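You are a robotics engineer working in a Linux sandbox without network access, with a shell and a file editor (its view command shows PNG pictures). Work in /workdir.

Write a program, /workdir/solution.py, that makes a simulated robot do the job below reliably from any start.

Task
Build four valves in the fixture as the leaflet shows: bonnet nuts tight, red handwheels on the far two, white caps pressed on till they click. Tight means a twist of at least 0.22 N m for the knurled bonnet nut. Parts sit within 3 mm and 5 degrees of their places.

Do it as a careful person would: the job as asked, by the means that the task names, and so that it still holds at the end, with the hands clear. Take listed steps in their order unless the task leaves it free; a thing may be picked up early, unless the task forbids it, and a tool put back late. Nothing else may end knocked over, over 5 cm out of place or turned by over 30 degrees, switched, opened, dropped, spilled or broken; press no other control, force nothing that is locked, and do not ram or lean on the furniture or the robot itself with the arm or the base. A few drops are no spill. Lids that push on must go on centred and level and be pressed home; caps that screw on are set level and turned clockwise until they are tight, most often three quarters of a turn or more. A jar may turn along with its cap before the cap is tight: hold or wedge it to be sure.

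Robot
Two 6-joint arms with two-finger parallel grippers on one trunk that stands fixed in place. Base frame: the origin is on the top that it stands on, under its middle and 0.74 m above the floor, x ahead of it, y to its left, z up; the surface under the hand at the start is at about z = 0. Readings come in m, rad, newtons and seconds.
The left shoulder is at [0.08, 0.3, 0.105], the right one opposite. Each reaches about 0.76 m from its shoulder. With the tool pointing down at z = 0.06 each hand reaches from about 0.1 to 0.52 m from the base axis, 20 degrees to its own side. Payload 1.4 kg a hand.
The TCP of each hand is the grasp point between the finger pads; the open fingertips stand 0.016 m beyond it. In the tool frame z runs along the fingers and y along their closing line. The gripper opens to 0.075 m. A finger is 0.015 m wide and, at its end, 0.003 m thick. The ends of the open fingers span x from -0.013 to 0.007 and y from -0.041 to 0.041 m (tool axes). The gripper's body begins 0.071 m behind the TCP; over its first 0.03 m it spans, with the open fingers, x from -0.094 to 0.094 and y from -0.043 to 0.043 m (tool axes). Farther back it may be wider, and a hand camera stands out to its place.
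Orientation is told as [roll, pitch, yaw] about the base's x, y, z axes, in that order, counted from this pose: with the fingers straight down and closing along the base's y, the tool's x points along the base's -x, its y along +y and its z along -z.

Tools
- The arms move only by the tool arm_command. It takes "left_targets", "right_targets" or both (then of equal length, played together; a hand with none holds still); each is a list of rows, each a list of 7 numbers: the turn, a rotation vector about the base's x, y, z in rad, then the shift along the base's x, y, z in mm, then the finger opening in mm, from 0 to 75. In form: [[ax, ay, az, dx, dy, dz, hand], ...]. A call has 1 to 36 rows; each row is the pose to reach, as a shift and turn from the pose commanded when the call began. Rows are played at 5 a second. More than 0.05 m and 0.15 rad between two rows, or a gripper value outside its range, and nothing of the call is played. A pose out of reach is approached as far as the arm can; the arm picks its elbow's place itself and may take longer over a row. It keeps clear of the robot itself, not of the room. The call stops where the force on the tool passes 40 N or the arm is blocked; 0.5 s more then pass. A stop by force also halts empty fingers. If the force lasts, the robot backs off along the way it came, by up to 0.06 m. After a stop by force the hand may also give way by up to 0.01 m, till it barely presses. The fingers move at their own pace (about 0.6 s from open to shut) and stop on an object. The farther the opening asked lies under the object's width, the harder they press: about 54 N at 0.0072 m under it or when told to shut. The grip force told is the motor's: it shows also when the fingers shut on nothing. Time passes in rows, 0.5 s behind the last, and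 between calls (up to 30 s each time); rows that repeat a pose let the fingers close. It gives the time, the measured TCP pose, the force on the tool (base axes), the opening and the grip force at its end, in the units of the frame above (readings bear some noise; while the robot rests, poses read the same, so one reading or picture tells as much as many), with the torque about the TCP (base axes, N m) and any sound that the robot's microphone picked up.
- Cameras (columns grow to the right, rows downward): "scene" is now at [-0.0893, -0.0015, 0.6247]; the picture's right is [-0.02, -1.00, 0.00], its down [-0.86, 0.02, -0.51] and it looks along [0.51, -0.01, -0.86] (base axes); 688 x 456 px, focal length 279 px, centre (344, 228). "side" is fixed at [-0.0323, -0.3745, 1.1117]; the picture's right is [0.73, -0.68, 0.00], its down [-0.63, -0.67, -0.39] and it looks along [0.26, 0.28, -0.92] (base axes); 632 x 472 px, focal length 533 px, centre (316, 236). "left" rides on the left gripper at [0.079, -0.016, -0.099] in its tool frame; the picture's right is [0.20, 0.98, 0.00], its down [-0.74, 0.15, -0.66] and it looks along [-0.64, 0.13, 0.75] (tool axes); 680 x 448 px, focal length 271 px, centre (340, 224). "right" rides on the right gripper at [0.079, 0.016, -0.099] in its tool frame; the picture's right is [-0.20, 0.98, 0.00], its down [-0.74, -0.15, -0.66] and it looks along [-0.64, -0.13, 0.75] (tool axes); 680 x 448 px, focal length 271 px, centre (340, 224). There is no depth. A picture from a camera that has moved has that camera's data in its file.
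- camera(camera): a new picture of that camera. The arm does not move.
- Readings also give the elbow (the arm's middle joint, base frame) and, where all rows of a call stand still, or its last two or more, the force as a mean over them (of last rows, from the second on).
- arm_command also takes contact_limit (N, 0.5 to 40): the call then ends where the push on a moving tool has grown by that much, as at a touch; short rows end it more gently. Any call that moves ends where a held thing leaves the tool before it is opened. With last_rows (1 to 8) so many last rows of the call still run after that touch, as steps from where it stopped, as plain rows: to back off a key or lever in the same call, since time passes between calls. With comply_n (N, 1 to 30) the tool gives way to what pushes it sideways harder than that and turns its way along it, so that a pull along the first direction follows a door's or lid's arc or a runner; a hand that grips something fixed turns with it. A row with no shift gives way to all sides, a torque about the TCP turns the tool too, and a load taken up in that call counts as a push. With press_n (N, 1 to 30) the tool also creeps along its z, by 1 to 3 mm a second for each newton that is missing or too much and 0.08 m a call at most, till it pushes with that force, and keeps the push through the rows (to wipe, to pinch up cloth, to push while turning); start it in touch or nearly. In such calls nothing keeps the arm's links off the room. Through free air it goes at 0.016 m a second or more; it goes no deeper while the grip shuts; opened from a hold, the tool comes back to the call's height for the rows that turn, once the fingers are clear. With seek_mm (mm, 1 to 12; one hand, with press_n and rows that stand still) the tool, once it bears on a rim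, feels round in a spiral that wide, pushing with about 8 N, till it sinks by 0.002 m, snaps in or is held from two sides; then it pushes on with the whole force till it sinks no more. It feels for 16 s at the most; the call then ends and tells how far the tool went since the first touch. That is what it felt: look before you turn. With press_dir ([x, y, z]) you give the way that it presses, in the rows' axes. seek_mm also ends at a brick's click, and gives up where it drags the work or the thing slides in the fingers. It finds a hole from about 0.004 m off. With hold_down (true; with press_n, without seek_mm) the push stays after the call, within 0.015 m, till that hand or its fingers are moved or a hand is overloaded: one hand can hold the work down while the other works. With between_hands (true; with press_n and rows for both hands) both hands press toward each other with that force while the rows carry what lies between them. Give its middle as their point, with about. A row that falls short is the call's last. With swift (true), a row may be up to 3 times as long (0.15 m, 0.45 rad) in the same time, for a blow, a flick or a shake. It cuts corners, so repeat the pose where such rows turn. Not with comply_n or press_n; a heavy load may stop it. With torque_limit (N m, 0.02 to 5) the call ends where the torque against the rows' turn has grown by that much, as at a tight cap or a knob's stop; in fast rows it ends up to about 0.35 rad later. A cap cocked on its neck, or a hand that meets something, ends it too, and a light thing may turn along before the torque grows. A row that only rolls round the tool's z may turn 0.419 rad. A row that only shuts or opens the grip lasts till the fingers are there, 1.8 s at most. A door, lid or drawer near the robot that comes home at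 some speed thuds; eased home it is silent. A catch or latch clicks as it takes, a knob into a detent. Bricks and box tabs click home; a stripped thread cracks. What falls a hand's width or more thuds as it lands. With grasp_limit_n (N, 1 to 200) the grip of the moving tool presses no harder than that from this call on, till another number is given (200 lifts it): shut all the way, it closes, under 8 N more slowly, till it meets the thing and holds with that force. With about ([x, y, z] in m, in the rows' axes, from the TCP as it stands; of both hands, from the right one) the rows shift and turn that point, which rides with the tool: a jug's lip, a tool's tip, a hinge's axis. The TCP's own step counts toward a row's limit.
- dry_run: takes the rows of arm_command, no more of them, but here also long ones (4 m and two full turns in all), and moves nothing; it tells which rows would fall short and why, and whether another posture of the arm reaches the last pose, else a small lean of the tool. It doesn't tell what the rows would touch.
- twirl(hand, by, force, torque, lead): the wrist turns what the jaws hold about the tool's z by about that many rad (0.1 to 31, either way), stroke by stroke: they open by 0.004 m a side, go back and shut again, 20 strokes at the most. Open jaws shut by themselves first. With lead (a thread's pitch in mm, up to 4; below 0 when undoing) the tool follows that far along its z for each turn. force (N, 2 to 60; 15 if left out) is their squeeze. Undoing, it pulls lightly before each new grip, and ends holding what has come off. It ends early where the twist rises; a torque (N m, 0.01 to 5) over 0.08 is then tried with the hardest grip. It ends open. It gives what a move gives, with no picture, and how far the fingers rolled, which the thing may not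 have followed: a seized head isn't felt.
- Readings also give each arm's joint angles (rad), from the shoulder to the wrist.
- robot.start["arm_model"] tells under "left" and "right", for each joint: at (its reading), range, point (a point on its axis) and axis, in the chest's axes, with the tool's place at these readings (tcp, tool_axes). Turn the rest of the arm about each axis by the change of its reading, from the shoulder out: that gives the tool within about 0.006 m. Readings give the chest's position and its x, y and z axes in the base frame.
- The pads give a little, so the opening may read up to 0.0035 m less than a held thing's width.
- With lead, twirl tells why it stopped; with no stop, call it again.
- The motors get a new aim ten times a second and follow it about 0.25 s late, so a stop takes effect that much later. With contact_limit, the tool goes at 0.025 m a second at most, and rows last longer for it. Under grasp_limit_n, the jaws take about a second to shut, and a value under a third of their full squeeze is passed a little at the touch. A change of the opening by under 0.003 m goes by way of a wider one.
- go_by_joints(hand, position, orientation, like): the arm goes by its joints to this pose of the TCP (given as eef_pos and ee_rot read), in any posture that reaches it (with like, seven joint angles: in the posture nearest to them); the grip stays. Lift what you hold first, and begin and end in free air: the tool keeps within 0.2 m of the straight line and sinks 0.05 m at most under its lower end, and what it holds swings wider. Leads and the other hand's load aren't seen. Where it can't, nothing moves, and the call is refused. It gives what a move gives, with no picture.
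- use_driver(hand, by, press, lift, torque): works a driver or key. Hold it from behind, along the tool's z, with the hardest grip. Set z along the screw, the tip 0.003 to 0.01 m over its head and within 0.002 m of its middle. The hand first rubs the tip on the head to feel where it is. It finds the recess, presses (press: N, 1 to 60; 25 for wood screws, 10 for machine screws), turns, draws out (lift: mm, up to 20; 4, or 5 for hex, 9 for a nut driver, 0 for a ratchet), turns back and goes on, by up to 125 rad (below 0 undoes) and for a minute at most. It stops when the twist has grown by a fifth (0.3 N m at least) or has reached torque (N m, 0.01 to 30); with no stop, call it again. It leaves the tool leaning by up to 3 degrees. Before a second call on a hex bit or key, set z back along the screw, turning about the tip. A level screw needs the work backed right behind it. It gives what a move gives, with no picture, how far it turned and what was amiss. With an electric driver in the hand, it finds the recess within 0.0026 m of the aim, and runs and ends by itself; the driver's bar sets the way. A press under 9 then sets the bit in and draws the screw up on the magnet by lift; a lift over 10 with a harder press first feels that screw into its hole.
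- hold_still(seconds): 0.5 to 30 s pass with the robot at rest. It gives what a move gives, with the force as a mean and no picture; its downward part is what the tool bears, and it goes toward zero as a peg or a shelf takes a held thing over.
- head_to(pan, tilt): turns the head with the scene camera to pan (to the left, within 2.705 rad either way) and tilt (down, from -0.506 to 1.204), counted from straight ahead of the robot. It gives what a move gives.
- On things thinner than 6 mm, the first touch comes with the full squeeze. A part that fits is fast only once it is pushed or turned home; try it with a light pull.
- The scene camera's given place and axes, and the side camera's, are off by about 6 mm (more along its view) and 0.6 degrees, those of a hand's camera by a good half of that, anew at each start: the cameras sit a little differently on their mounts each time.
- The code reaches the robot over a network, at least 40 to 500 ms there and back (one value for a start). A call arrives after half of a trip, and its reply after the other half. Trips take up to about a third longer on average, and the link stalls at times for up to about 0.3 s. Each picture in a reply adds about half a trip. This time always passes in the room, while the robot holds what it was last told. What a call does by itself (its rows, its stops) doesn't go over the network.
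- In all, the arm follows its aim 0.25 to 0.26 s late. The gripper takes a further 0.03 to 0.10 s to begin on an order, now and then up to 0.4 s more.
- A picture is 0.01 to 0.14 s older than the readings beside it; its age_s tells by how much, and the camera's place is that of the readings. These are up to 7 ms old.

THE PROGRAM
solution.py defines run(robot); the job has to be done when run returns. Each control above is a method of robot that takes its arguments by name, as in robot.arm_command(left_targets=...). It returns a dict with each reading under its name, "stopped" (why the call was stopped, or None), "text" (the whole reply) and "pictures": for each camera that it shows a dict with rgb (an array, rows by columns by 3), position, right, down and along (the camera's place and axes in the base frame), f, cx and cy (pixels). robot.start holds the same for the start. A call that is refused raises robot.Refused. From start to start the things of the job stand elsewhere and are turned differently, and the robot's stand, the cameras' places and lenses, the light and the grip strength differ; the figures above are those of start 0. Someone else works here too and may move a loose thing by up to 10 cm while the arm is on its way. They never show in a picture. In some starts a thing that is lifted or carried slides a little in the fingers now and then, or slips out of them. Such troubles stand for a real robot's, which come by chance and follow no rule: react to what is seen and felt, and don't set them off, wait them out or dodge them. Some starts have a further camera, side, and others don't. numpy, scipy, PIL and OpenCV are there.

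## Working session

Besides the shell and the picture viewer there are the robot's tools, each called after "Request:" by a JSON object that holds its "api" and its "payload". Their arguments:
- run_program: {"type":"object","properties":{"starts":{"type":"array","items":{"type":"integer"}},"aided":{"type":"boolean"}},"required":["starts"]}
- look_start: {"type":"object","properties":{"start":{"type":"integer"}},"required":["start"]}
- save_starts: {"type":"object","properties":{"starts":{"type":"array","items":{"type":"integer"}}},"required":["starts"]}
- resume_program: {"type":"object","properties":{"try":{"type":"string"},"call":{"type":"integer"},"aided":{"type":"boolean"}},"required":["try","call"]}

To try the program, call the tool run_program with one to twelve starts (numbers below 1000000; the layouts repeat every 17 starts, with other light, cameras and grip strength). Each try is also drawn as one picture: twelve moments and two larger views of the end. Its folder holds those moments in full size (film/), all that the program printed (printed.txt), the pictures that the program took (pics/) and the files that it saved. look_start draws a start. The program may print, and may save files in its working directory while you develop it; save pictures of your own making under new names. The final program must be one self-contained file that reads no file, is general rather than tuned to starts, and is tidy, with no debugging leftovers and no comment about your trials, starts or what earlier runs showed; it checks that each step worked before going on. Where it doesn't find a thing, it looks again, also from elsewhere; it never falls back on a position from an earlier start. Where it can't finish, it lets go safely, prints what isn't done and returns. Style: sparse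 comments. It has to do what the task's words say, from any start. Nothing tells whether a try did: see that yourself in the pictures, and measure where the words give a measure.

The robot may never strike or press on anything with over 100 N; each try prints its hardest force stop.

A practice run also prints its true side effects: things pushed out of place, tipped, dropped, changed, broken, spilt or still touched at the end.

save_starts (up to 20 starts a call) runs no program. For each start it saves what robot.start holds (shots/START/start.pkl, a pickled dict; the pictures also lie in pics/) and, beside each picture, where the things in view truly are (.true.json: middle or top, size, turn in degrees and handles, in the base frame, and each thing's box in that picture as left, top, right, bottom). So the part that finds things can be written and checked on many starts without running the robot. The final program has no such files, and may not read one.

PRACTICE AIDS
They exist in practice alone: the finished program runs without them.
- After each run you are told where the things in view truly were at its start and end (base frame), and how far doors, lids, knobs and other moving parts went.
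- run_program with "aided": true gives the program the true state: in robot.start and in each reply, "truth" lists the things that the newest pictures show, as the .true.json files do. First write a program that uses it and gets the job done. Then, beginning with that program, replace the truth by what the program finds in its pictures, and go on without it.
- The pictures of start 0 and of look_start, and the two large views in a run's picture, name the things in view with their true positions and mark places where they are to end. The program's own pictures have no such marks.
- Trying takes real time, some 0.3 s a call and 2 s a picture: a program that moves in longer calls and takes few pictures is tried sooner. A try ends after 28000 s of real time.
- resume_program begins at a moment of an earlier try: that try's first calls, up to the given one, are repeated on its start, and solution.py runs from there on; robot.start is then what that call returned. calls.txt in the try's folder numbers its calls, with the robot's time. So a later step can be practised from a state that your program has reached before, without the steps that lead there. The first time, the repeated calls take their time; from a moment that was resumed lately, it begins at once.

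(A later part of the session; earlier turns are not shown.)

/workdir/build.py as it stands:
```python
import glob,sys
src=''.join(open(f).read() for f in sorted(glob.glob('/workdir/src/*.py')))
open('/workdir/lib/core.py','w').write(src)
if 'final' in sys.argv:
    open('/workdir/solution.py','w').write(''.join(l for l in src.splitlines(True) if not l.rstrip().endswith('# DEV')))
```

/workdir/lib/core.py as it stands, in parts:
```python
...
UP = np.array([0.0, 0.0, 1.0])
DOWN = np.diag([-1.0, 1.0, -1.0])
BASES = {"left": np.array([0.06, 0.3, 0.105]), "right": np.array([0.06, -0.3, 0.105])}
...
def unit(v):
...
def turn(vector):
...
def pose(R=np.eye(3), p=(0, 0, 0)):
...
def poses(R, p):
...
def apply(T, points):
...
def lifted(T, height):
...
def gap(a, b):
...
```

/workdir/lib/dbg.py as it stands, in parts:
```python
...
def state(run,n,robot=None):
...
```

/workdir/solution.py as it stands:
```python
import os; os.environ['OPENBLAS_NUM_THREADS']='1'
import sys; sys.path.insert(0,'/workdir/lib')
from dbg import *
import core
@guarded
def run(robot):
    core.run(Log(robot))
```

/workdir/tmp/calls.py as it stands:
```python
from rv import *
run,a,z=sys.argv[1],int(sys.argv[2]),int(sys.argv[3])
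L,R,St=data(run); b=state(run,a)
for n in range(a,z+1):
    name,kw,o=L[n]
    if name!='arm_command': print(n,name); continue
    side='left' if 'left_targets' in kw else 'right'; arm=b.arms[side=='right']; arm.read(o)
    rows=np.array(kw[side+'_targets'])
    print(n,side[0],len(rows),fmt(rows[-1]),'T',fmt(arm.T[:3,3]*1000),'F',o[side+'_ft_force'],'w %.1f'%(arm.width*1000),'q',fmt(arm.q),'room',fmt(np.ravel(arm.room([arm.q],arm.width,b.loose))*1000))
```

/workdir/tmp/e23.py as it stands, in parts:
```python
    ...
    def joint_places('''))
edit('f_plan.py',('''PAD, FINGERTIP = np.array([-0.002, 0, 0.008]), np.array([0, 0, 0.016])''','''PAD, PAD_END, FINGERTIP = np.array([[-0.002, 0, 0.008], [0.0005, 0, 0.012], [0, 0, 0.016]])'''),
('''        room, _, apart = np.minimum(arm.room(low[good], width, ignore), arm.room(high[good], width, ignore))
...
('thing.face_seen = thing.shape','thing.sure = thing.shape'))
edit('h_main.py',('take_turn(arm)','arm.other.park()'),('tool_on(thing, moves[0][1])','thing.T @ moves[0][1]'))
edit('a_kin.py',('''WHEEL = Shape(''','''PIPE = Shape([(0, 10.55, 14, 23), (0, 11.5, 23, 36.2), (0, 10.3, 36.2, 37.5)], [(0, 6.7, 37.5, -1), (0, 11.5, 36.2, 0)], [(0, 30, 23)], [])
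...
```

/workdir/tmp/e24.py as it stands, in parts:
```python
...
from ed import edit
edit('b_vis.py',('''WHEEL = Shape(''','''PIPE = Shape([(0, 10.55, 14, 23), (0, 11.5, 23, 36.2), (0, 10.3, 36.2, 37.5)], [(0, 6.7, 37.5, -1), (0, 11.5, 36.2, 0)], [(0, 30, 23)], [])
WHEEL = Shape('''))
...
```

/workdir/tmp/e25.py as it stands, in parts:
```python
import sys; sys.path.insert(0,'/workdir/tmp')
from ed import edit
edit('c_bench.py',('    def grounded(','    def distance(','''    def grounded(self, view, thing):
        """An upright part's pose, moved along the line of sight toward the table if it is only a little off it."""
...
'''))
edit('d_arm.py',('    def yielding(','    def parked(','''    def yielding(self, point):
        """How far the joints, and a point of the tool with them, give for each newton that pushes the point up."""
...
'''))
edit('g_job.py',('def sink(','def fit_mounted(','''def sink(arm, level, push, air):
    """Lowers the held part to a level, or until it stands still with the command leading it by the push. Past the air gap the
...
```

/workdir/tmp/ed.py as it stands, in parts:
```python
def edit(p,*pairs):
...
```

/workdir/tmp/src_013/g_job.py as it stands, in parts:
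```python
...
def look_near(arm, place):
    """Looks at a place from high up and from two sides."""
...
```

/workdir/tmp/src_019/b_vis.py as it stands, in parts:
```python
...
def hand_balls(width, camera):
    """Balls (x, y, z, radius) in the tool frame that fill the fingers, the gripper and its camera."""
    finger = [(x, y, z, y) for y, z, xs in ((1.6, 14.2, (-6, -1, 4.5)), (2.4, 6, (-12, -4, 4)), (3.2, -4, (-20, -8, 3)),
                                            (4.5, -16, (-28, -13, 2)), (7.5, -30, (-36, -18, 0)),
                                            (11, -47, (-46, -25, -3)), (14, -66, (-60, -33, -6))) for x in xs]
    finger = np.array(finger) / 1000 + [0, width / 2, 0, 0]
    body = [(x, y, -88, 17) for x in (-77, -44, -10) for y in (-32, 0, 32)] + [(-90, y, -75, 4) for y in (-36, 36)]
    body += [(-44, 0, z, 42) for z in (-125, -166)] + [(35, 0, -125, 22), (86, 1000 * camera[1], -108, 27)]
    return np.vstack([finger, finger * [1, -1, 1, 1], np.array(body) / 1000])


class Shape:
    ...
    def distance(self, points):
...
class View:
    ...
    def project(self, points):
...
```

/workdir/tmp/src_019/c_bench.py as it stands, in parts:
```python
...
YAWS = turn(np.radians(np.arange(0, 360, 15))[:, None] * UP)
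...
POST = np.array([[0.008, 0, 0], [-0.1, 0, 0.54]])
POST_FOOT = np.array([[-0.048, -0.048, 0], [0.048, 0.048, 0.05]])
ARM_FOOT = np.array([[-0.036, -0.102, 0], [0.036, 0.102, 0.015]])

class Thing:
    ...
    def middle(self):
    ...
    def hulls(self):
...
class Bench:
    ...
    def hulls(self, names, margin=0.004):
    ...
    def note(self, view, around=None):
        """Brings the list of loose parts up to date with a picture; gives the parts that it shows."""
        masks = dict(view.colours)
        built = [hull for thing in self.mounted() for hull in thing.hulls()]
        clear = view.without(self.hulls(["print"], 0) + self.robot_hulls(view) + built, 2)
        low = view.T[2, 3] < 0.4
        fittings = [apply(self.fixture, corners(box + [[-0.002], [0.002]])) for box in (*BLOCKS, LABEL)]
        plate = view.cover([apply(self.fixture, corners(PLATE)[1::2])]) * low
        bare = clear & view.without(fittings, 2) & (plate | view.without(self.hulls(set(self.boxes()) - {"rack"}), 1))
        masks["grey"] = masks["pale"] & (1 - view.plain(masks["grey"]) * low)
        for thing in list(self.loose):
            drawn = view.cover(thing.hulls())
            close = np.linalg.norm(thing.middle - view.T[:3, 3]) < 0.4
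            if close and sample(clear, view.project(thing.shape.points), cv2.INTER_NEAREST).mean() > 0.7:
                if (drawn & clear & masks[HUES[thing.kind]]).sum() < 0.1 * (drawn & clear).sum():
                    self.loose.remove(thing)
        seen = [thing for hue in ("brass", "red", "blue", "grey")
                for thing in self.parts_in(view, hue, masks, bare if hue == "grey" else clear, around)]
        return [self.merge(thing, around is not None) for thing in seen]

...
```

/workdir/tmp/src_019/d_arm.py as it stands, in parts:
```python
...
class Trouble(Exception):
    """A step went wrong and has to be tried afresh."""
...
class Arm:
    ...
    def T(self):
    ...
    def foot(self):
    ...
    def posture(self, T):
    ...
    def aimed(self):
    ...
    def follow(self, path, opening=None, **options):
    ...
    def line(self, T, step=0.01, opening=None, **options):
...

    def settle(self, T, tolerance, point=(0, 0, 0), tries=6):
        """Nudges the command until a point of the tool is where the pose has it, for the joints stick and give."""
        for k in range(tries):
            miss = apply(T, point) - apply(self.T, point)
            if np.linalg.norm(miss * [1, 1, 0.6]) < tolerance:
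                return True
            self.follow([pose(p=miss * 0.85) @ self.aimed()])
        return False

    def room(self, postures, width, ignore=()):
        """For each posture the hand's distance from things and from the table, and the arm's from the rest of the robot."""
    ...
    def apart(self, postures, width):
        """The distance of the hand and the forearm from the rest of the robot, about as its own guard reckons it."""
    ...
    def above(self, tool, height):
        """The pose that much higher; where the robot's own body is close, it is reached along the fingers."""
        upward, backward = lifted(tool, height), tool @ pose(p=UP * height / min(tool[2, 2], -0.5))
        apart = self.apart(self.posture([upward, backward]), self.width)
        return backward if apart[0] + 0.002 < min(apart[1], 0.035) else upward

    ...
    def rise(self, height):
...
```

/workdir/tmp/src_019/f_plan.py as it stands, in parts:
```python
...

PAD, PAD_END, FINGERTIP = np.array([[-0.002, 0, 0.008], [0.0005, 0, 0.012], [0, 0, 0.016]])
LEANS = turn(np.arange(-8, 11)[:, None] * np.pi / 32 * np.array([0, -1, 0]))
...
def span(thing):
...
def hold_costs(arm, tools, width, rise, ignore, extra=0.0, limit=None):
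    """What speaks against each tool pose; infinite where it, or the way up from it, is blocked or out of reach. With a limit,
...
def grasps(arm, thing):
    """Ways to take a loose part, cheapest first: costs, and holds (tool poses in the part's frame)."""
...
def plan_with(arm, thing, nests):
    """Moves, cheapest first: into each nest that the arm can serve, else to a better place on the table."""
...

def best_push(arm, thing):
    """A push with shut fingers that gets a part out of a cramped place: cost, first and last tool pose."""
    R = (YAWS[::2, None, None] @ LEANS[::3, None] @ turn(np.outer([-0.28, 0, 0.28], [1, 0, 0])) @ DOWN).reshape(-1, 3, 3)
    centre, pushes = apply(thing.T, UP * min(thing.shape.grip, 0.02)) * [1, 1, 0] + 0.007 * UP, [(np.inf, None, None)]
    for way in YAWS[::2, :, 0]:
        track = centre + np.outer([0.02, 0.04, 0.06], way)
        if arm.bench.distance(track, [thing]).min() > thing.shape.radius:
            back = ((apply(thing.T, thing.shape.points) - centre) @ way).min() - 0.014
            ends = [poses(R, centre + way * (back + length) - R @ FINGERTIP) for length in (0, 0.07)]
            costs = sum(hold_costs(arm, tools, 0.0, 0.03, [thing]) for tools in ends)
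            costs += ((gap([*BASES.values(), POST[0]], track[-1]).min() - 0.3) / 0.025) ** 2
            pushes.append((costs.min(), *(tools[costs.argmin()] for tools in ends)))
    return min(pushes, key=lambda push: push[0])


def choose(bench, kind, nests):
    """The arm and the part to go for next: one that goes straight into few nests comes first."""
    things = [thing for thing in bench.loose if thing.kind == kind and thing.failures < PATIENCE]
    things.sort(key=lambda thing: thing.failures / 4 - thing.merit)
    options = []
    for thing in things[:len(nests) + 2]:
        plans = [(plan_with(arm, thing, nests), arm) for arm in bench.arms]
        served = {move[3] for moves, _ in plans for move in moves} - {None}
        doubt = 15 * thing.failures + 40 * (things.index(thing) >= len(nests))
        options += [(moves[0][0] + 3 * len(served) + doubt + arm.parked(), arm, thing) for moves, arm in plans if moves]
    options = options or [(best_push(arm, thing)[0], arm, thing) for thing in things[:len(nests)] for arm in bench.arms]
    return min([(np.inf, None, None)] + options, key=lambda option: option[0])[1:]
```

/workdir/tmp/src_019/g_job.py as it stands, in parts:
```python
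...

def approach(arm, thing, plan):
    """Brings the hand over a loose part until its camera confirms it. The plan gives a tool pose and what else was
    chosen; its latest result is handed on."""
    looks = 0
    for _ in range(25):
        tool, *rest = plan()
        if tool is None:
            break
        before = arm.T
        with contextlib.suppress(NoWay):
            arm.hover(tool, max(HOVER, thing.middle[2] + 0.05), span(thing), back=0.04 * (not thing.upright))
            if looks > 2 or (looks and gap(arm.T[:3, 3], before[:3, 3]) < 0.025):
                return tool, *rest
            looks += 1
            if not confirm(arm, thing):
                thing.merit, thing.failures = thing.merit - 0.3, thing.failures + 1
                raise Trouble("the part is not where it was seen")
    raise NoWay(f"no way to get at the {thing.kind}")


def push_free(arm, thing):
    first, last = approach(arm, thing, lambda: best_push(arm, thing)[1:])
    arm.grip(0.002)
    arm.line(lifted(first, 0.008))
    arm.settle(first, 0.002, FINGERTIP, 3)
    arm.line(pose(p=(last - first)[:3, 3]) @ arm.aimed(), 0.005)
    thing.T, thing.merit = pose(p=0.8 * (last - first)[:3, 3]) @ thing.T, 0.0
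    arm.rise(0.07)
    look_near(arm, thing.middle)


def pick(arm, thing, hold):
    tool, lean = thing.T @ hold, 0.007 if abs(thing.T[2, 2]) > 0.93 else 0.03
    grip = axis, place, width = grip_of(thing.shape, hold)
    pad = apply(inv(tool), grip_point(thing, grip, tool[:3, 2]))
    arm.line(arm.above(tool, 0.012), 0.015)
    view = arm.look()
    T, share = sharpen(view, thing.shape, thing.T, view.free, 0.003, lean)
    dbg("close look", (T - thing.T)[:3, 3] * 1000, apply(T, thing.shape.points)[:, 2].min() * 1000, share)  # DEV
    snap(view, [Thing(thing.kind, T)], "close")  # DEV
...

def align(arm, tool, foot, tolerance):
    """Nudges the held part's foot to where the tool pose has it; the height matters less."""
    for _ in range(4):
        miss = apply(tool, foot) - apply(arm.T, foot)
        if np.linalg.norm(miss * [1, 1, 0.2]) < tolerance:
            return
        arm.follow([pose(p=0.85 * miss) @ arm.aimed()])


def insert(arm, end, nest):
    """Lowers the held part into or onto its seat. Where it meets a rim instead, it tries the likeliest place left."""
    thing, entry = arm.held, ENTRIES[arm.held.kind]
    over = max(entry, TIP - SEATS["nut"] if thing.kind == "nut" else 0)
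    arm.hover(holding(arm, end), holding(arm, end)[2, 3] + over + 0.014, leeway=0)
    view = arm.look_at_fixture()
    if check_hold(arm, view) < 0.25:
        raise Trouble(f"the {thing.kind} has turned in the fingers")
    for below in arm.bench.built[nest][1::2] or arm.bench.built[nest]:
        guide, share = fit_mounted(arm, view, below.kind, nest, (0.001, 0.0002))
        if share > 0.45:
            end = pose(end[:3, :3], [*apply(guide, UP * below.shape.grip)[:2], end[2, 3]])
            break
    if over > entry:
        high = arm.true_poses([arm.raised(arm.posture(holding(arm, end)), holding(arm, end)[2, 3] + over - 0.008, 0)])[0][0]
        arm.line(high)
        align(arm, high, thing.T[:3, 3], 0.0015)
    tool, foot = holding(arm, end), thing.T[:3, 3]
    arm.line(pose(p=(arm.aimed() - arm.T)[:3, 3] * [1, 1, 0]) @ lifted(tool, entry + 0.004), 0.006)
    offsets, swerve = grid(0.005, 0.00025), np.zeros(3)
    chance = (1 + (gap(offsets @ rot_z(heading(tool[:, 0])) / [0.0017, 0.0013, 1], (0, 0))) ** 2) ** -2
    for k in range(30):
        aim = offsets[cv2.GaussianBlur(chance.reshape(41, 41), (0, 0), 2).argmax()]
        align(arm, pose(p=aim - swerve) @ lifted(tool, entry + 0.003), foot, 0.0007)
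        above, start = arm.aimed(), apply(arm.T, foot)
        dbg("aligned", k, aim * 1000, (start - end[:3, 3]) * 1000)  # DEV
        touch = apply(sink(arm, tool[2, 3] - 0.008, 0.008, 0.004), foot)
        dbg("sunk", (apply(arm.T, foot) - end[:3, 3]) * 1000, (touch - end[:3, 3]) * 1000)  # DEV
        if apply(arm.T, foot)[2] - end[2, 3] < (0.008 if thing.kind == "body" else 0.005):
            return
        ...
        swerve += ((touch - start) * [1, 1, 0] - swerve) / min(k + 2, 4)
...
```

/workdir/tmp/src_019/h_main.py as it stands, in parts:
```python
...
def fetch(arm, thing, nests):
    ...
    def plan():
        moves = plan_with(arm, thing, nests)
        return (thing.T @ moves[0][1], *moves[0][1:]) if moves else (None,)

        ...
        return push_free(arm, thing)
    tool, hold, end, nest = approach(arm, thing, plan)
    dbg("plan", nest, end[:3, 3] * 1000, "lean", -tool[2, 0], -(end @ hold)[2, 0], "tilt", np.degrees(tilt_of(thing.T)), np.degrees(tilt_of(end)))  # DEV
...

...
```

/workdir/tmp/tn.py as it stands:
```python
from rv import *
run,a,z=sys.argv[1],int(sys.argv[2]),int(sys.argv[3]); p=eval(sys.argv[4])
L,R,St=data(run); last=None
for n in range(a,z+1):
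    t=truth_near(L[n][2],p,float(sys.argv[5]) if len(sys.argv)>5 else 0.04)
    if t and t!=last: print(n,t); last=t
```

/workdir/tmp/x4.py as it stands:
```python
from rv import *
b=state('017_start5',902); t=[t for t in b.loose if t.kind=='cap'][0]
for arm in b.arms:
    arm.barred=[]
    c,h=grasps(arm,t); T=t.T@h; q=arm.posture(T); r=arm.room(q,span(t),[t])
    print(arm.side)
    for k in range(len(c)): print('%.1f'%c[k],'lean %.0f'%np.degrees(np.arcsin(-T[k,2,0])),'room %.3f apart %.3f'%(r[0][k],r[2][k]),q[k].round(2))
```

```bash
cd /workdir; ls runs/019_start5 runs/019_start5/film | head -40; cd tmp; python3 calls.py 019_start5 773 790 | cut -c1-250; python3 tn.py 019_start5 0 3 "(0.11,0.25)"; python3 tn.py 019_start22 0 3 "(0.11,0.25)"; ls ../shots
```

```text
runs/019_start5:
calls.txt
film
film.png
log.pkl
pics
printed.txt
snaps.pkl
solution.py
states.pkl
trace.txt

runs/019_start5/film:
00_0s.png
01_31s.png
02_116s.png
03_194s.png
04_302s.png
05_468s.png
06_732s.png
07_905s.png
08_1122s.png
09_1380s.png
10_1514s.png
11_1612s.png
773 camera
774 dry_run
775 l 15 [0.2 0.8 1.4 -360.9 -38.8 -79.5 35.0] T [175.8 255.3 94.1] F [2.9, 0.9, -0.3] w 34.7 q [-0.20 0.07 0.52 -0.06 -0.13 0.12] room [49.7 76.0 73.0]
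776 camera
777 dry_run
778 l 4 [-0.0 0.0 -0.0 -0.4 -0.0 0.0 35.0] T [175.2 254.9 94.0] F [1.7, 1.0, 0.8] w 34.7 q [-0.20 0.07 0.52 -0.05 -0.13 0.12] room [49.7 76.0 72.5]
779 l 5 [0.1 0.3 -0.0 -37.3 -0.2 -58.1 35.0] T [136.8 256.0 35.0] F [0.6, 0.9, 1.6] w 34.7 q [-0.23 0.34 0.70 -0.21 -0.15 0.14] room [15.4 19.1 39.7]
780 camera
781 l 2 [0.0 -0.0 0.0 -11.3 -3.2 -13.5 35.0] T [130.1 252.9 28.0] F [7.5, 2.2, 7.8] w 34.7 q [-0.25 0.34 0.73 -0.25 -0.17 0.16] room [15.0 12.1 34.2]
782 l 1 [0.0 -0.0 0.0 -3.8 -0.2 -5.6 35.0] T [128.2 253.1 27.6] F [8.8, 3.5, 11.8] w 34.3 q [-0.25 0.34 0.74 -0.26 -0.17 0.16] room [13.2 11.7 32.6]
783 l 1 [0.0 -0.0 0.0 -2.2 -0.3 -5.3 35.0] T [128.0 253.0 27.2] F [10.6, 4.2, 19.3] w 34.3 q [-0.26 0.34 0.74 -0.26 -0.17 0.16] room [13.0 11.3 32.3]
784 l 1 [0.0 -0.0 0.0 -2.0 -0.3 -5.0 35.0] T [127.8 252.9 26.8] F [11.7, 7.0, 24.5] w 34.3 q [-0.26 0.34 0.74 -0.26 -0.17 0.16] room [13.1 10.8 32.2]
785 l 1 [-0.00 -0.00 -0.00 0.00 0.00 -0.00 0.00] T [123.7 249.8 31.9] F [0.7, 0.0, 0.5] w 0.0 q [-0.27 0.33 0.74 -0.24 -0.18 0.18] room [16.2 15.3 31.9]
786 l 1 [0.0 0.0 0.0 0.0 0.0 0.0 12.0] T [125.6 249.2 28.4] F [0.2, 0.1, -0.3] w 11.9 q [-0.27 0.33 0.75 -0.26 -0.18 0.18] room [17.1 12.5 32.5]
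787 l 4 [-0.0 -0.1 0.0 0.3 0.3 46.0 12.0] T [125.6 249.3 28.4] F [0.6, 0.4, 1.4] w 11.9 q [-0.27 0.33 0.75 -0.26 -0.18 0.18] room [17.1 12.5 32.5]
788 l 9 [-0.0 -0.0 -0.0 -1.4 0.8 49.6 12.0] T [125.6 249.3 28.4] F [1.0, 0.8, 1.6] w 11.9 q [-0.27 0.33 0.75 -0.26 -0.18 0.18] room [17.1 12.5 32.5]
789 dry_run
790 dry_run
0
1
10
11
12
13
14
15
16
2
3
4
5
6
7
8
9
```

Request:
{"api": "look_start", "payload": {"start": 39}}

```text
clock: 0.0
left_eef_pos: [0.3955, 0.2965, 0.1103]
left_ee_rot: [-0.005, 0.033, 0.0]
left_ft_force: [0.0, 0.0, -1.1]
left_torque: [-0.03, -0.01, 0.0]
left_gripper_width: 0.0751
left_grasp_force: 0.1
left_joint angles: [0.007, 0.452, 0.0, 1.333, 1.389, 1.566, 0.007]
left_elbow: [0.1952, 0.299, 0.343]
right_eef_pos: [0.3975, -0.2965, 0.118]
right_ee_rot: [0.005, 0.037, 0.002]
right_ft_force: [0.1, 0.5, 0.5]
right_torque: [0.01, 0.04, 0.02]
right_gripper_width: 0.0751
right_grasp_force: 0.2
right_joint angles: [0.007, 0.466, 0.0, 1.283, 1.429, 1.566, 0.005]
right_elbow: [0.1989, -0.2989, 0.341]
chest position: [0.0001, 0.0, 0.105]
chest axes: [[1.0, 0.0, 0.0], [0.0, 1.0, 0.0], [0.0, 0.0, 1.0]]
head pan, tilt: [0.009, 0.916]
pictures: runs/020_start39/pics/000_scene.png, runs/020_start39/pics/000_right.png, runs/020_start39/pics/000_left.png, runs/020_start39/pics/000_side.png
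```

View /workdir/runs/020_start39/pics/000_scene.png

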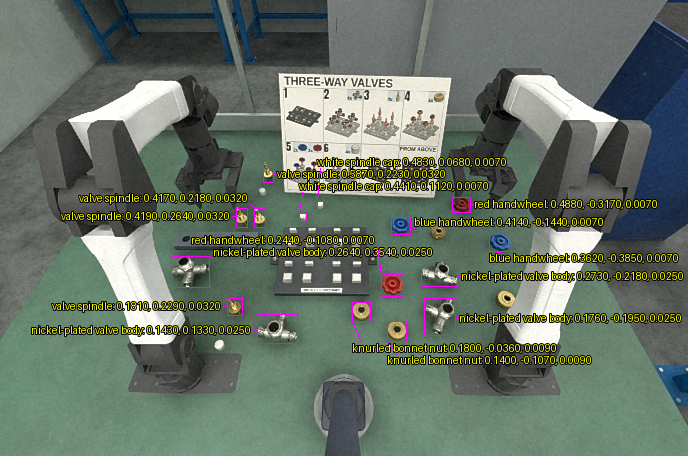

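View /workdir/runs/020_start39/pics/000_side.png

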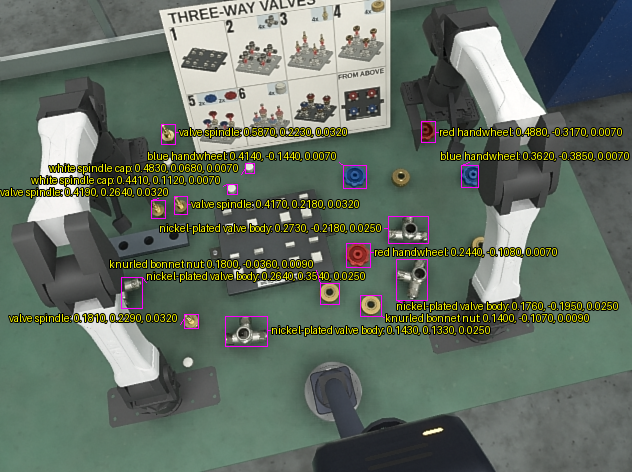

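```bash
cd /workdir; python3 build.py; cd tmp; python3 x4.py; grep -E "FETCH|FASTEN|PUSH|SLID|TROUBLE|GIVING UP|SEARCH|plan|>>" ../runs/017_start5/trace.txt | awk '$1>=900' | cut -c1-240 | head -60
```

```text
left
43.9 lean -45 room 0.006 apart 0.028 [-0.25  0.35  0.76 -0.28 -0.17  0.16]
67.3 lean -39 room 0.010 apart 0.018 [-0.08  0.2   0.85 -0.33 -0.21  0.25]
73.4 lean -34 room 0.010 apart 0.016 [-0.1   0.09  0.89 -0.36 -0.19  0.29]
80.2 lean -28 room 0.010 apart 0.013 [-0.12 -0.03  0.92 -0.37 -0.17  0.32]
87.7 lean -23 room 0.010 apart 0.011 [-0.15 -0.15  0.96 -0.39 -0.15  0.37]
96.7 lean -17 room 0.010 apart 0.009 [-0.19 -0.27  0.99 -0.4  -0.13  0.42]
right
109.0 lean -45 room 0.006 apart 0.008 [ 1.21  1.03 -0.58 -0.64  0.75 -1.75]
113.2 lean -39 room 0.006 apart 0.007 [ 1.23  1.03 -0.64 -0.56  0.65 -1.75]
902 FETCH right cap [116.0 254.4 7.6]
904    >> dry_run ['right hand would fall short: row 24, 25, 26 (row 24: the arm would meet the other arm; short by 0.012 m and 0.017 rad; no clear posture reaches the last pose from here)']
904 TROUBLE no way to get at the cap
904 FETCH left cap [116.0 254.4 7.6]
905    >> dry_run ["left hand would fall short: row 13, 14, 15, 16, 17, 18, 19 (row 13: the arm would meet the robot's body; short by 0.015 m and 0.07 rad; no clear posture reaches the last pose from here; it does with the tool turned by [-
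906    >> dry_run ["left hand would fall short: row 12, 13, 14, 15, 16, 17, 18, 19, 20, 21, 22 (row 12: the arm would meet the robot's body; short by 0.004 m and 0.017 rad; no clear posture reaches the last pose from here; it does with the 
907    >> dry_run ["left hand would fall short: row 13, 14, 15, 16, 17, 18, 19 (row 13: the arm would meet the robot's body; short by 0.015 m and 0.07 rad; no clear posture reaches the last pose from here; it does with the tool turned by [-
908    >> dry_run ["left hand would fall short: row 14, 15, 16, 17, 18, 19, 20 (row 14: the arm would meet the robot's body; short by 0.015 m and 0.07 rad; no clear posture reaches the last pose from here; it does with the tool turned by [-
909    >> dry_run ["left hand would fall short: row 15, 16, 17, 18, 19, 20, 21 (row 15: the arm would meet the robot's body; short by 0.015 m and 0.052 rad; no clear posture reaches the last pose from here; it does with the tool turned by [
910    >> dry_run ["left hand would fall short: row 18, 19, 20, 21, 22, 23, 24 (row 18: the arm would meet the robot's body; short by 0.01 m and 0.035 rad; no clear posture reaches the last pose from here; it does with the tool turned by [-
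911    >> dry_run ["left hand would fall short: row 23, 24, 25, 26, 27, 28, 29 (row 23: the arm would meet the robot's body; short by 0.004 m and 0.017 rad; no clear posture reaches the last pose from here; it does with the tool turned by [
912    >> dry_run ["left hand would fall short: row 21, 22, 23, 24, 25, 26, 27 (row 21: the arm would meet the robot's body; short by 0.004 m and 0.017 rad; no clear posture reaches the last pose from here; it does with the tool turned by [
913    >> dry_run ["left hand would fall short: row 21, 22, 23, 24, 25, 26, 27 (row 21: the arm would meet the robot's body; short by 0.005 m and 0.017 rad; no clear posture reaches the last pose from here; it does with the tool turned by [
914    >> dry_run ["left hand would fall short: row 17, 18, 19, 20, 21 (row 17: the arm would meet the robot's body; short by 0.021 m and 0.035 rad; no clear posture reaches the last pose from here; it does with the tool turned by [-0.209, 
915    >> dry_run ["left hand would fall short: row 13, 14, 15, 16, 17, 18, 19 (row 13: the arm would meet the robot's body; short by 0.014 m and 0.052 rad; another posture of the arm reaches the last pose)"]
916    >> dry_run ["left hand would fall short: row 13, 14, 15, 16, 17, 18, 19, 20, 21, 22 (row 13: the arm would meet the robot's body; short by 0.023 m and 0.122 rad; another posture of the arm reaches the last pose)"]
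917    >> dry_run ["left hand would fall short: row 13, 14, 15, 16, 17, 18, 19 (row 13: the arm would meet the robot's body; short by 0.014 m and 0.052 rad; another posture of the arm reaches the last pose)"]
918    >> dry_run ["left hand would fall short: row 14, 15, 16, 17, 18, 19, 20 (row 14: the arm would meet the robot's body; short by 0.014 m and 0.052 rad; another posture of the arm reaches the last pose)"]
919    >> dry_run ["left hand would fall short: row 15, 16, 17, 18, 19, 20, 21 (row 15: the arm would meet the robot's body; short by 0.014 m and 0.052 rad; another posture of the arm reaches the last pose)"]
920    >> dry_run ["left hand would fall short: row 18, 19, 20, 21, 22, 23, 24 (row 18: the arm would meet the robot's body; short by 0.008 m and 0.017 rad; another posture of the arm reaches the last pose)"]
921    >> dry_run ["left hand would fall short: row 24, 25, 26, 27, 28, 29 (row 24: the arm would meet the robot's body; short by 0.016 m and 0.035 rad; another posture of the arm reaches the last pose)"]
922    >> dry_run ["left hand would fall short: row 13, 14, 15, 16, 17, 18, 19 (row 13: the arm would meet the robot's body; short by 0.013 m and 0.052 rad; another posture of the arm reaches the last pose)"]
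923    >> dry_run ["left hand would fall short: row 13, 14, 15, 16, 17, 18, 19, 20, 21, 22 (row 13: the arm would meet the robot's body; short by 0.02 m and 0.105 rad; another posture of the arm reaches the last pose)"]
924    >> dry_run ["left hand would fall short: row 13, 14, 15, 16, 17, 18, 19 (row 13: the arm would meet the robot's body; short by 0.013 m and 0.052 rad; another posture of the arm reaches the last pose)"]
925    >> dry_run ["left hand would fall short: row 14, 15, 16, 17, 18, 19, 20 (row 14: the arm would meet the robot's body; short by 0.012 m and 0.052 rad; another posture of the arm reaches the last pose)"]
926    >> dry_run ["left hand would fall short: row 15, 16, 17, 18, 19, 20, 21 (row 15: the arm would meet the robot's body; short by 0.013 m and 0.052 rad; another posture of the arm reaches the last pose)"]
927    >> dry_run ["left hand would fall short: row 18, 19, 20, 21, 22, 23, 24 (row 18: the arm would meet the robot's body; short by 0.007 m and 0.017 rad; another posture of the arm reaches the last pose)"]
928    >> dry_run ["left hand would fall short: row 23, 24, 25, 26, 27, 28 (row 23: the arm would meet the robot's body; short by 0.014 m and 0.035 rad; another posture of the arm reaches the last pose)"]
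929    >> dry_run ["left hand would fall short: row 13, 14, 15, 16, 17, 18, 19 (row 13: the arm would meet the robot's body; short by 0.012 m and 0.052 rad; another posture of the arm reaches the last pose)"]
930    >> dry_run ["left hand would fall short: row 13, 14, 15, 16, 17, 18, 19, 20, 21, 22 (row 13: the arm would meet the robot's body; short by 0.019 m and 0.105 rad; another posture of the arm reaches the last pose)"]
931    >> dry_run ["left hand would fall short: row 13, 14, 15, 16, 17, 18, 19 (row 13: the arm would meet the robot's body; short by 0.012 m and 0.052 rad; another posture of the arm reaches the last pose)"]
932    >> dry_run ["left hand would fall short: row 14, 15, 16, 17, 18, 19, 20 (row 14: the arm would meet the robot's body; short by 0.011 m and 0.052 rad; another posture of the arm reaches the last pose)"]
933    >> dry_run ["left hand would fall short: row 15, 16, 17, 18, 19, 20, 21 (row 15: the arm would meet the robot's body; short by 0.012 m and 0.052 rad; another posture of the arm reaches the last pose)"]
934    >> dry_run ["left hand would fall short: row 17, 18, 19, 20, 21, 22, 23 (row 17: the arm would meet the robot's body; short by 0.007 m and 0.017 rad; another posture of the arm reaches the last pose)"]
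935    >> dry_run ["left hand would fall short: row 23, 24, 25, 26, 27, 28 (row 23: the arm would meet the robot's body; short by 0.013 m and 0.035 rad; another posture of the arm reaches the last pose)"]
936    >> dry_run ["left hand would fall short: row 13, 14, 15, 16, 17, 19 (row 13: the arm would meet the robot's body; short by 0.01 m and 0.035 rad; another posture of the arm reaches the last pose)"]
937    >> dry_run ["left hand would fall short: row 13, 14, 15, 16, 17, 18, 19, 20, 21, 22 (row 13: the arm would meet the robot's body; short by 0.017 m and 0.087 rad; another posture of the arm reaches the last pose)"]
938    >> dry_run ["left hand would fall short: row 13, 14, 15, 16, 17, 19 (row 13: the arm would meet the robot's body; short by 0.01 m and 0.035 rad; another posture of the arm reaches the last pose)"]
939    >> dry_run ["left hand would fall short: row 14, 15, 16, 17, 18, 20 (row 14: the arm would meet the robot's body; short by 0.01 m and 0.035 rad; another posture of the arm reaches the last pose)"]
940    >> dry_run ["left hand would fall short: row 15, 16, 17, 18, 19 (row 15: the arm would meet the robot's body; short by 0.011 m and 0.035 rad; another posture of the arm reaches the last pose)"]
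941    >> dry_run ["left hand would fall short: row 17, 18, 19, 20, 21, 22, 23 (row 17: the arm would meet the robot's body; short by 0.006 m and 0.017 rad; another posture of the arm reaches the last pose)"]
942    >> dry_run ["left hand would fall short: row 23, 24, 25, 26, 28 (row 23: the arm would meet the robot's body; short by 0.012 m and 0.035 rad; another posture of the arm reaches the last pose)"]
943    >> dry_run ["left hand would fall short: row 14, 15, 16, 17, 18, 19, 20 (row 14: the arm would meet the robot's body; short by 0.009 m and 0.052 rad; another posture of the arm reaches the last pose)"]
944    >> dry_run ["left hand would fall short: row 14, 15, 16, 17, 18, 19, 20, 21, 22, 23 (row 14: the arm would meet the robot's body; short by 0.015 m and 0.087 rad; another posture of the arm reaches the last pose)"]
945    >> dry_run ["left hand would fall short: row 14, 15, 16, 17, 18, 19, 20 (row 14: the arm would meet the robot's body; short by 0.009 m and 0.052 rad; another posture of the arm reaches the last pose)"]
946    >> dry_run ["left hand would fall short: row 15, 16, 17, 18, 19, 21 (row 15: the arm would meet the robot's body; short by 0.01 m and 0.052 rad; another posture of the arm reaches the last pose)"]
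947    >> dry_run ["left hand would fall short: row 16, 17, 18, 19, 20, 22 (row 16: the arm would meet the robot's body; short by 0.01 m and 0.052 rad; another posture of the arm reaches the last pose)"]
948    >> dry_run ["left hand would fall short: row 19, 20, 21, 22, 23, 24 (row 19: the arm would meet the robot's body; short by 0.016 m and 0.052 rad; another posture of the arm reaches the last pose)"]
948 TROUBLE no way to get at the cap
948 FETCH left cap [116.0 254.4 7.6]
948 PUSH
949    >> dry_run ["left hand would fall short: row 13, 14, 15, 16, 17, 18, 19, 20 (row 13: the arm would meet the robot's body; short by 0.004 m and 0.017 rad; no clear posture reaches the last pose from here; it does with the tool turned 
950    >> dry_run ["left hand would fall short: row 13, 14, 15, 16, 17, 18, 19, 20, 21, 22, 23 (row 13: the arm would meet the robot's body; short by 0.006 m and 0.035 rad; no clear posture reaches the last pose from here; it does with the 
951    >> dry_run ["left hand would fall short: row 13, 14, 15, 16, 17, 18, 19, 20 (row 13: the arm would meet the robot's body; short by 0.004 m and 0.017 rad; no clear posture reaches the last pose from here; it does with the tool turned 
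952    >> dry_run ["left hand would fall short: row 14, 15, 16, 17, 18, 19, 20, 21 (row 14: the arm would meet the robot's body; short by 0.004 m and 0.017 rad; no clear posture reaches the last pose from here; it does with the tool turned 
953    >> dry_run ["left hand would fall short: row 15, 16, 17, 18, 19, 20, 21, 22 (row 15: the arm would meet the robot's body; short by 0.003 m and 0.017 rad; no clear posture reaches the last pose from here; it does with the tool turned 
954    >> dry_run ["left hand would fall short: row 19, 20, 21, 22, 23, 24, 25 (row 19: the arm would meet the robot's body; short by 0.011 m and 0.035 rad; no clear posture reaches the last pose from here; it does with the tool turned by [
955    >> dry_run ["left hand would fall short: row 26, 27, 28, 29, 30, 31, 32 (row 26: the arm would meet the robot's body; short by 0.008 m and 0.017 rad; no clear posture reaches the last pose from here; it does with the tool turned by [
956    >> dry_run ["left hand would fall short: row 23, 24, 25, 26, 27, 28, 29 (row 23: the arm would meet the robot's body; short by 0.009 m and 0.017 rad; no clear posture reaches the last pose from here; it does with the tool turned by [
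957    >> dry_run ["left hand would fall short: row 23, 24, 25, 26, 27, 28, 29 (row 23: the arm would meet the robot's body; short by 0.007 m and 0.017 rad; no clear posture reaches the last pose from here; it does with the tool turned by [
```

```bash
cd /workdir; cat > tmp/e26.py <<'EOF'
import sys; sys.path.insert(0,'/workdir/tmp'); from ed import edit
edit('b_vis.py',('[(-90, y, -75, 4) for y in (-36, 36)]','[(-93, y, -62, 4) for y in (-36, 36)]'))
edit('c_bench.py',
 ('view.project(thing.shape.points), cv2','view.project(np.vstack(thing.hulls())), cv2'),
 ('[0.036, 0.102, 0.015]','[0.036, 0.102, 0.003]'))
edit('d_arm.py',
 ('''        for k in range(tries):
            miss = apply(T, point) - apply(self.T, point)
            if np.linalg.norm(miss * [1, 1, 0.6]) < tolerance:
                return True
            self.follow([pose(p=miss * 0.85) @ self.aimed()])
        return False
''','''        for _ in range(tries):
            miss = apply(T, point) - apply(self.T, point)
            if np.linalg.norm(miss * [1, 1, height_weight]) < tolerance:
                return
            if (self.T - self.aimed())[2, 3] > 0.008:
                raise Trouble("the hand is blocked")
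            self.follow([pose(p=miss * 0.85) @ self.aimed()])
'''),
 ('def settle(self, T, tolerance, point=(0, 0, 0), tries=6):','def settle(self, T, tolerance, point, tries, height_weight=0.6):'),
 ('min(apart[1], 0.035)','min(apart[1], 0.045)'))
edit('f_plan.py',
 ('PAD, PAD_END, FINGERTIP = np.array([[-0.002, 0, 0.008], [0.0005, 0, 0.012], [0, 0, 0.016]])','PAD, PAD_END = np.array([[-0.002, 0, 0.008], [0.0005, 0, 0.012]])'),
 ('def best_push(','def choose(','''def best_push(arm, thing):
    """A push with the flat of one finger that gets a part out of a cramped place: cost, first tool pose, shift, opening."""
    R = (YAWS[:, None, None] @ LEANS[1::2, None] @ turn(np.outer([-0.2, 0, 0.2], [1, 0, 0])) @ DOWN).reshape(-1, 3, 3)
    centre, pushes = apply(thing.T, UP * min(thing.shape.grip, 0.02)) * [1, 1, 0], [(np.inf, None)]
    for opening, side in itertools.product((0.075, 0.002), (1, -1)):
        ways = unit(side * R[:, :, 1] * [1, 1, 0])
        track = centre + UP * (thing.shape.radius + 0.004) + np.multiply.outer([0.02, 0.04, 0.06], ways)
        costs = ((np.min([gap(track[-1], place) for place in (*BASES.values(), POST[0])], 0) - 0.3) / 0.025) ** 2
        costs[arm.bench.distance(track, [thing]).min(0) < thing.shape.radius] = np.inf
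        back = ((apply(thing.T, thing.shape.points) - centre) @ ways.T).min(0) - 0.009
        first = centre + UP * 0.011 + ways * back[:, None] - R @ (PAD_END - [0, side * opening / 2, 0])
        for length, ignore in ((0, []), (0.06, [thing])):
            costs = hold_costs(arm, poses(R, first + ways * length), opening, 0.012, ignore, costs)
        k = costs.argmin()
        pushes.append((costs[k], pose(R[k], first[k]), ways[k] * 0.06, opening))
    return min(pushes, key=lambda push: push[0])


'''))
edit('g_job.py',
 ('''def approach(arm, thing, plan):
    """Brings the hand over a loose part until its camera confirms it. The plan gives a tool pose and what else was
    chosen; its latest result is handed on."""
''','''def approach(arm, thing, plan):
    """Brings the hand over a loose part until its camera confirms it. The plan gives a tool pose and what else was
    chosen, the opening last; its latest result is handed on."""
'''),
 ('thing.middle[2] + 0.05), span(thing), back','thing.middle[2] + 0.05), rest[-1], back'),
 ('thing.merit - 0.3, thing.failures + 1','thing.merit - 0.3, thing.failures + 2'),
 ('def push_free(','def pick(','''def push_free(arm, thing):
    first, shift, _ = approach(arm, thing, lambda: best_push(arm, thing)[1:])
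    arm.line(arm.above(first, 0.008))
    arm.settle(first, 0.002, PAD_END, 3)
    arm.line(pose(p=shift) @ arm.aimed(), 0.005)
    thing.T, thing.merit = pose(p=0.85 * shift) @ thing.T, 0.5
    arm.rise(0.07)
    look_near(arm, thing.middle)


'''),
 ('def align(','def insert(',''),
 ('align(arm, high, thing.T[:3, 3], 0.0015)','arm.settle(high, 0.0015, thing.T[:3, 3], 4, 0.2)'),
 ('align(arm, pose(p=aim - swerve) @ lifted(tool, entry + 0.003), foot, 0.0007)','arm.settle(pose(p=aim - swerve) @ lifted(tool, entry + 0.003), 0.0007, foot, 4, 0.2)'))
edit('h_main.py',
 ('return (thing.T @ moves[0][1], *moves[0][1:]) if moves','return (thing.T @ moves[0][1], *moves[0][1:], span(thing)) if moves'),
 ('tool, hold, end, nest = approach','tool, hold, end, nest, _ = approach'))
EOF
python3 tmp/e26.py; python3 build.py; cd tmp; python3 x4.py
cat > x7.py <<'EOF'
from rv import *
for run,n in (('017_start5',902),('019_start22',1191),('019_start5',810)):
  b=state(run,n); t=[t for t in b.loose if t.kind=='cap' and t.middle[0]<0.2 and t.middle[1]<0.3][0]
  print(run,t.middle,b.arms[0].foot())
  for arm in b.arms:
    arm.barred=[]; t0=time.time()
    m=plan_with(arm,t,[k for k in range(4) if len(b.built[k])<5])
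    print(arm.side,'move',m and m[0][0], 'grasp',grasps(arm,t)[0][:1])
    c,first,*rest=best_push(arm,t)
    if first is None: print(' no push'); continue
    q=arm.posture(first)
    print(' push %.0f'%c,'lean %.0f'%np.degrees(np.arcsin(-first[2,0])),rest,q,np.ravel(arm.room([q],rest[1])),'%.1fs'%(time.time()-t0))
EOF
python3 x7.py
```

```text
left
66.8 lean -39 room 0.014 apart 0.018 [-0.08  0.2   0.85 -0.33 -0.21  0.25]
72.9 lean -34 room 0.014 apart 0.016 [-0.1   0.09  0.89 -0.36 -0.19  0.29]
79.7 lean -28 room 0.014 apart 0.013 [-0.12 -0.03  0.92 -0.37 -0.17  0.32]
87.3 lean -23 room 0.013 apart 0.011 [-0.15 -0.15  0.96 -0.39 -0.15  0.37]
96.7 lean -17 room 0.011 apart 0.009 [-0.19 -0.27  0.99 -0.4  -0.13  0.42]
right
111.8 lean -39 room 0.012 apart 0.007 [ 1.23  1.03 -0.64 -0.56  0.65 -1.75]
017_start5 [0.116 0.254 0.008] [0.059 0.308 0.   ]
left move 104.23074774421848 grasp [66.793]
 push 125 lean -28 [array([ 0.01 , -0.059, -0.   ]), 0.002] [-0.216  0.04   0.895 -0.351 -0.033  0.4  ] [0.002 0.004 0.019] 1.6s
right move 150.79953189870542 grasp [111.755]
 no push
019_start22 [0.108 0.25  0.007] [0.051 0.305 0.   ]
left move 101.74779323460454 grasp [62.607]
 push 118 lean -28 [array([ 0.01 , -0.059, -0.   ]), 0.002] [-0.215  0.046  0.894 -0.356 -0.038  0.401] [0.003 0.004 0.02 ] 1.2s
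right move 147.7987007510313 grasp [111.213]
 no push
019_start5 [0.104 0.247 0.007] [0.059 0.307 0.   ]
left move 109.27555919350291 grasp [71.841]
 push 182 lean -28 [array([ 0.01 , -0.059, -0.   ]), 0.002] [-0.272 -0.001  0.937 -0.362 -0.061  0.45 ] [0.003 0.004 0.008] 1.5s
right move [] grasp []
 no push
```

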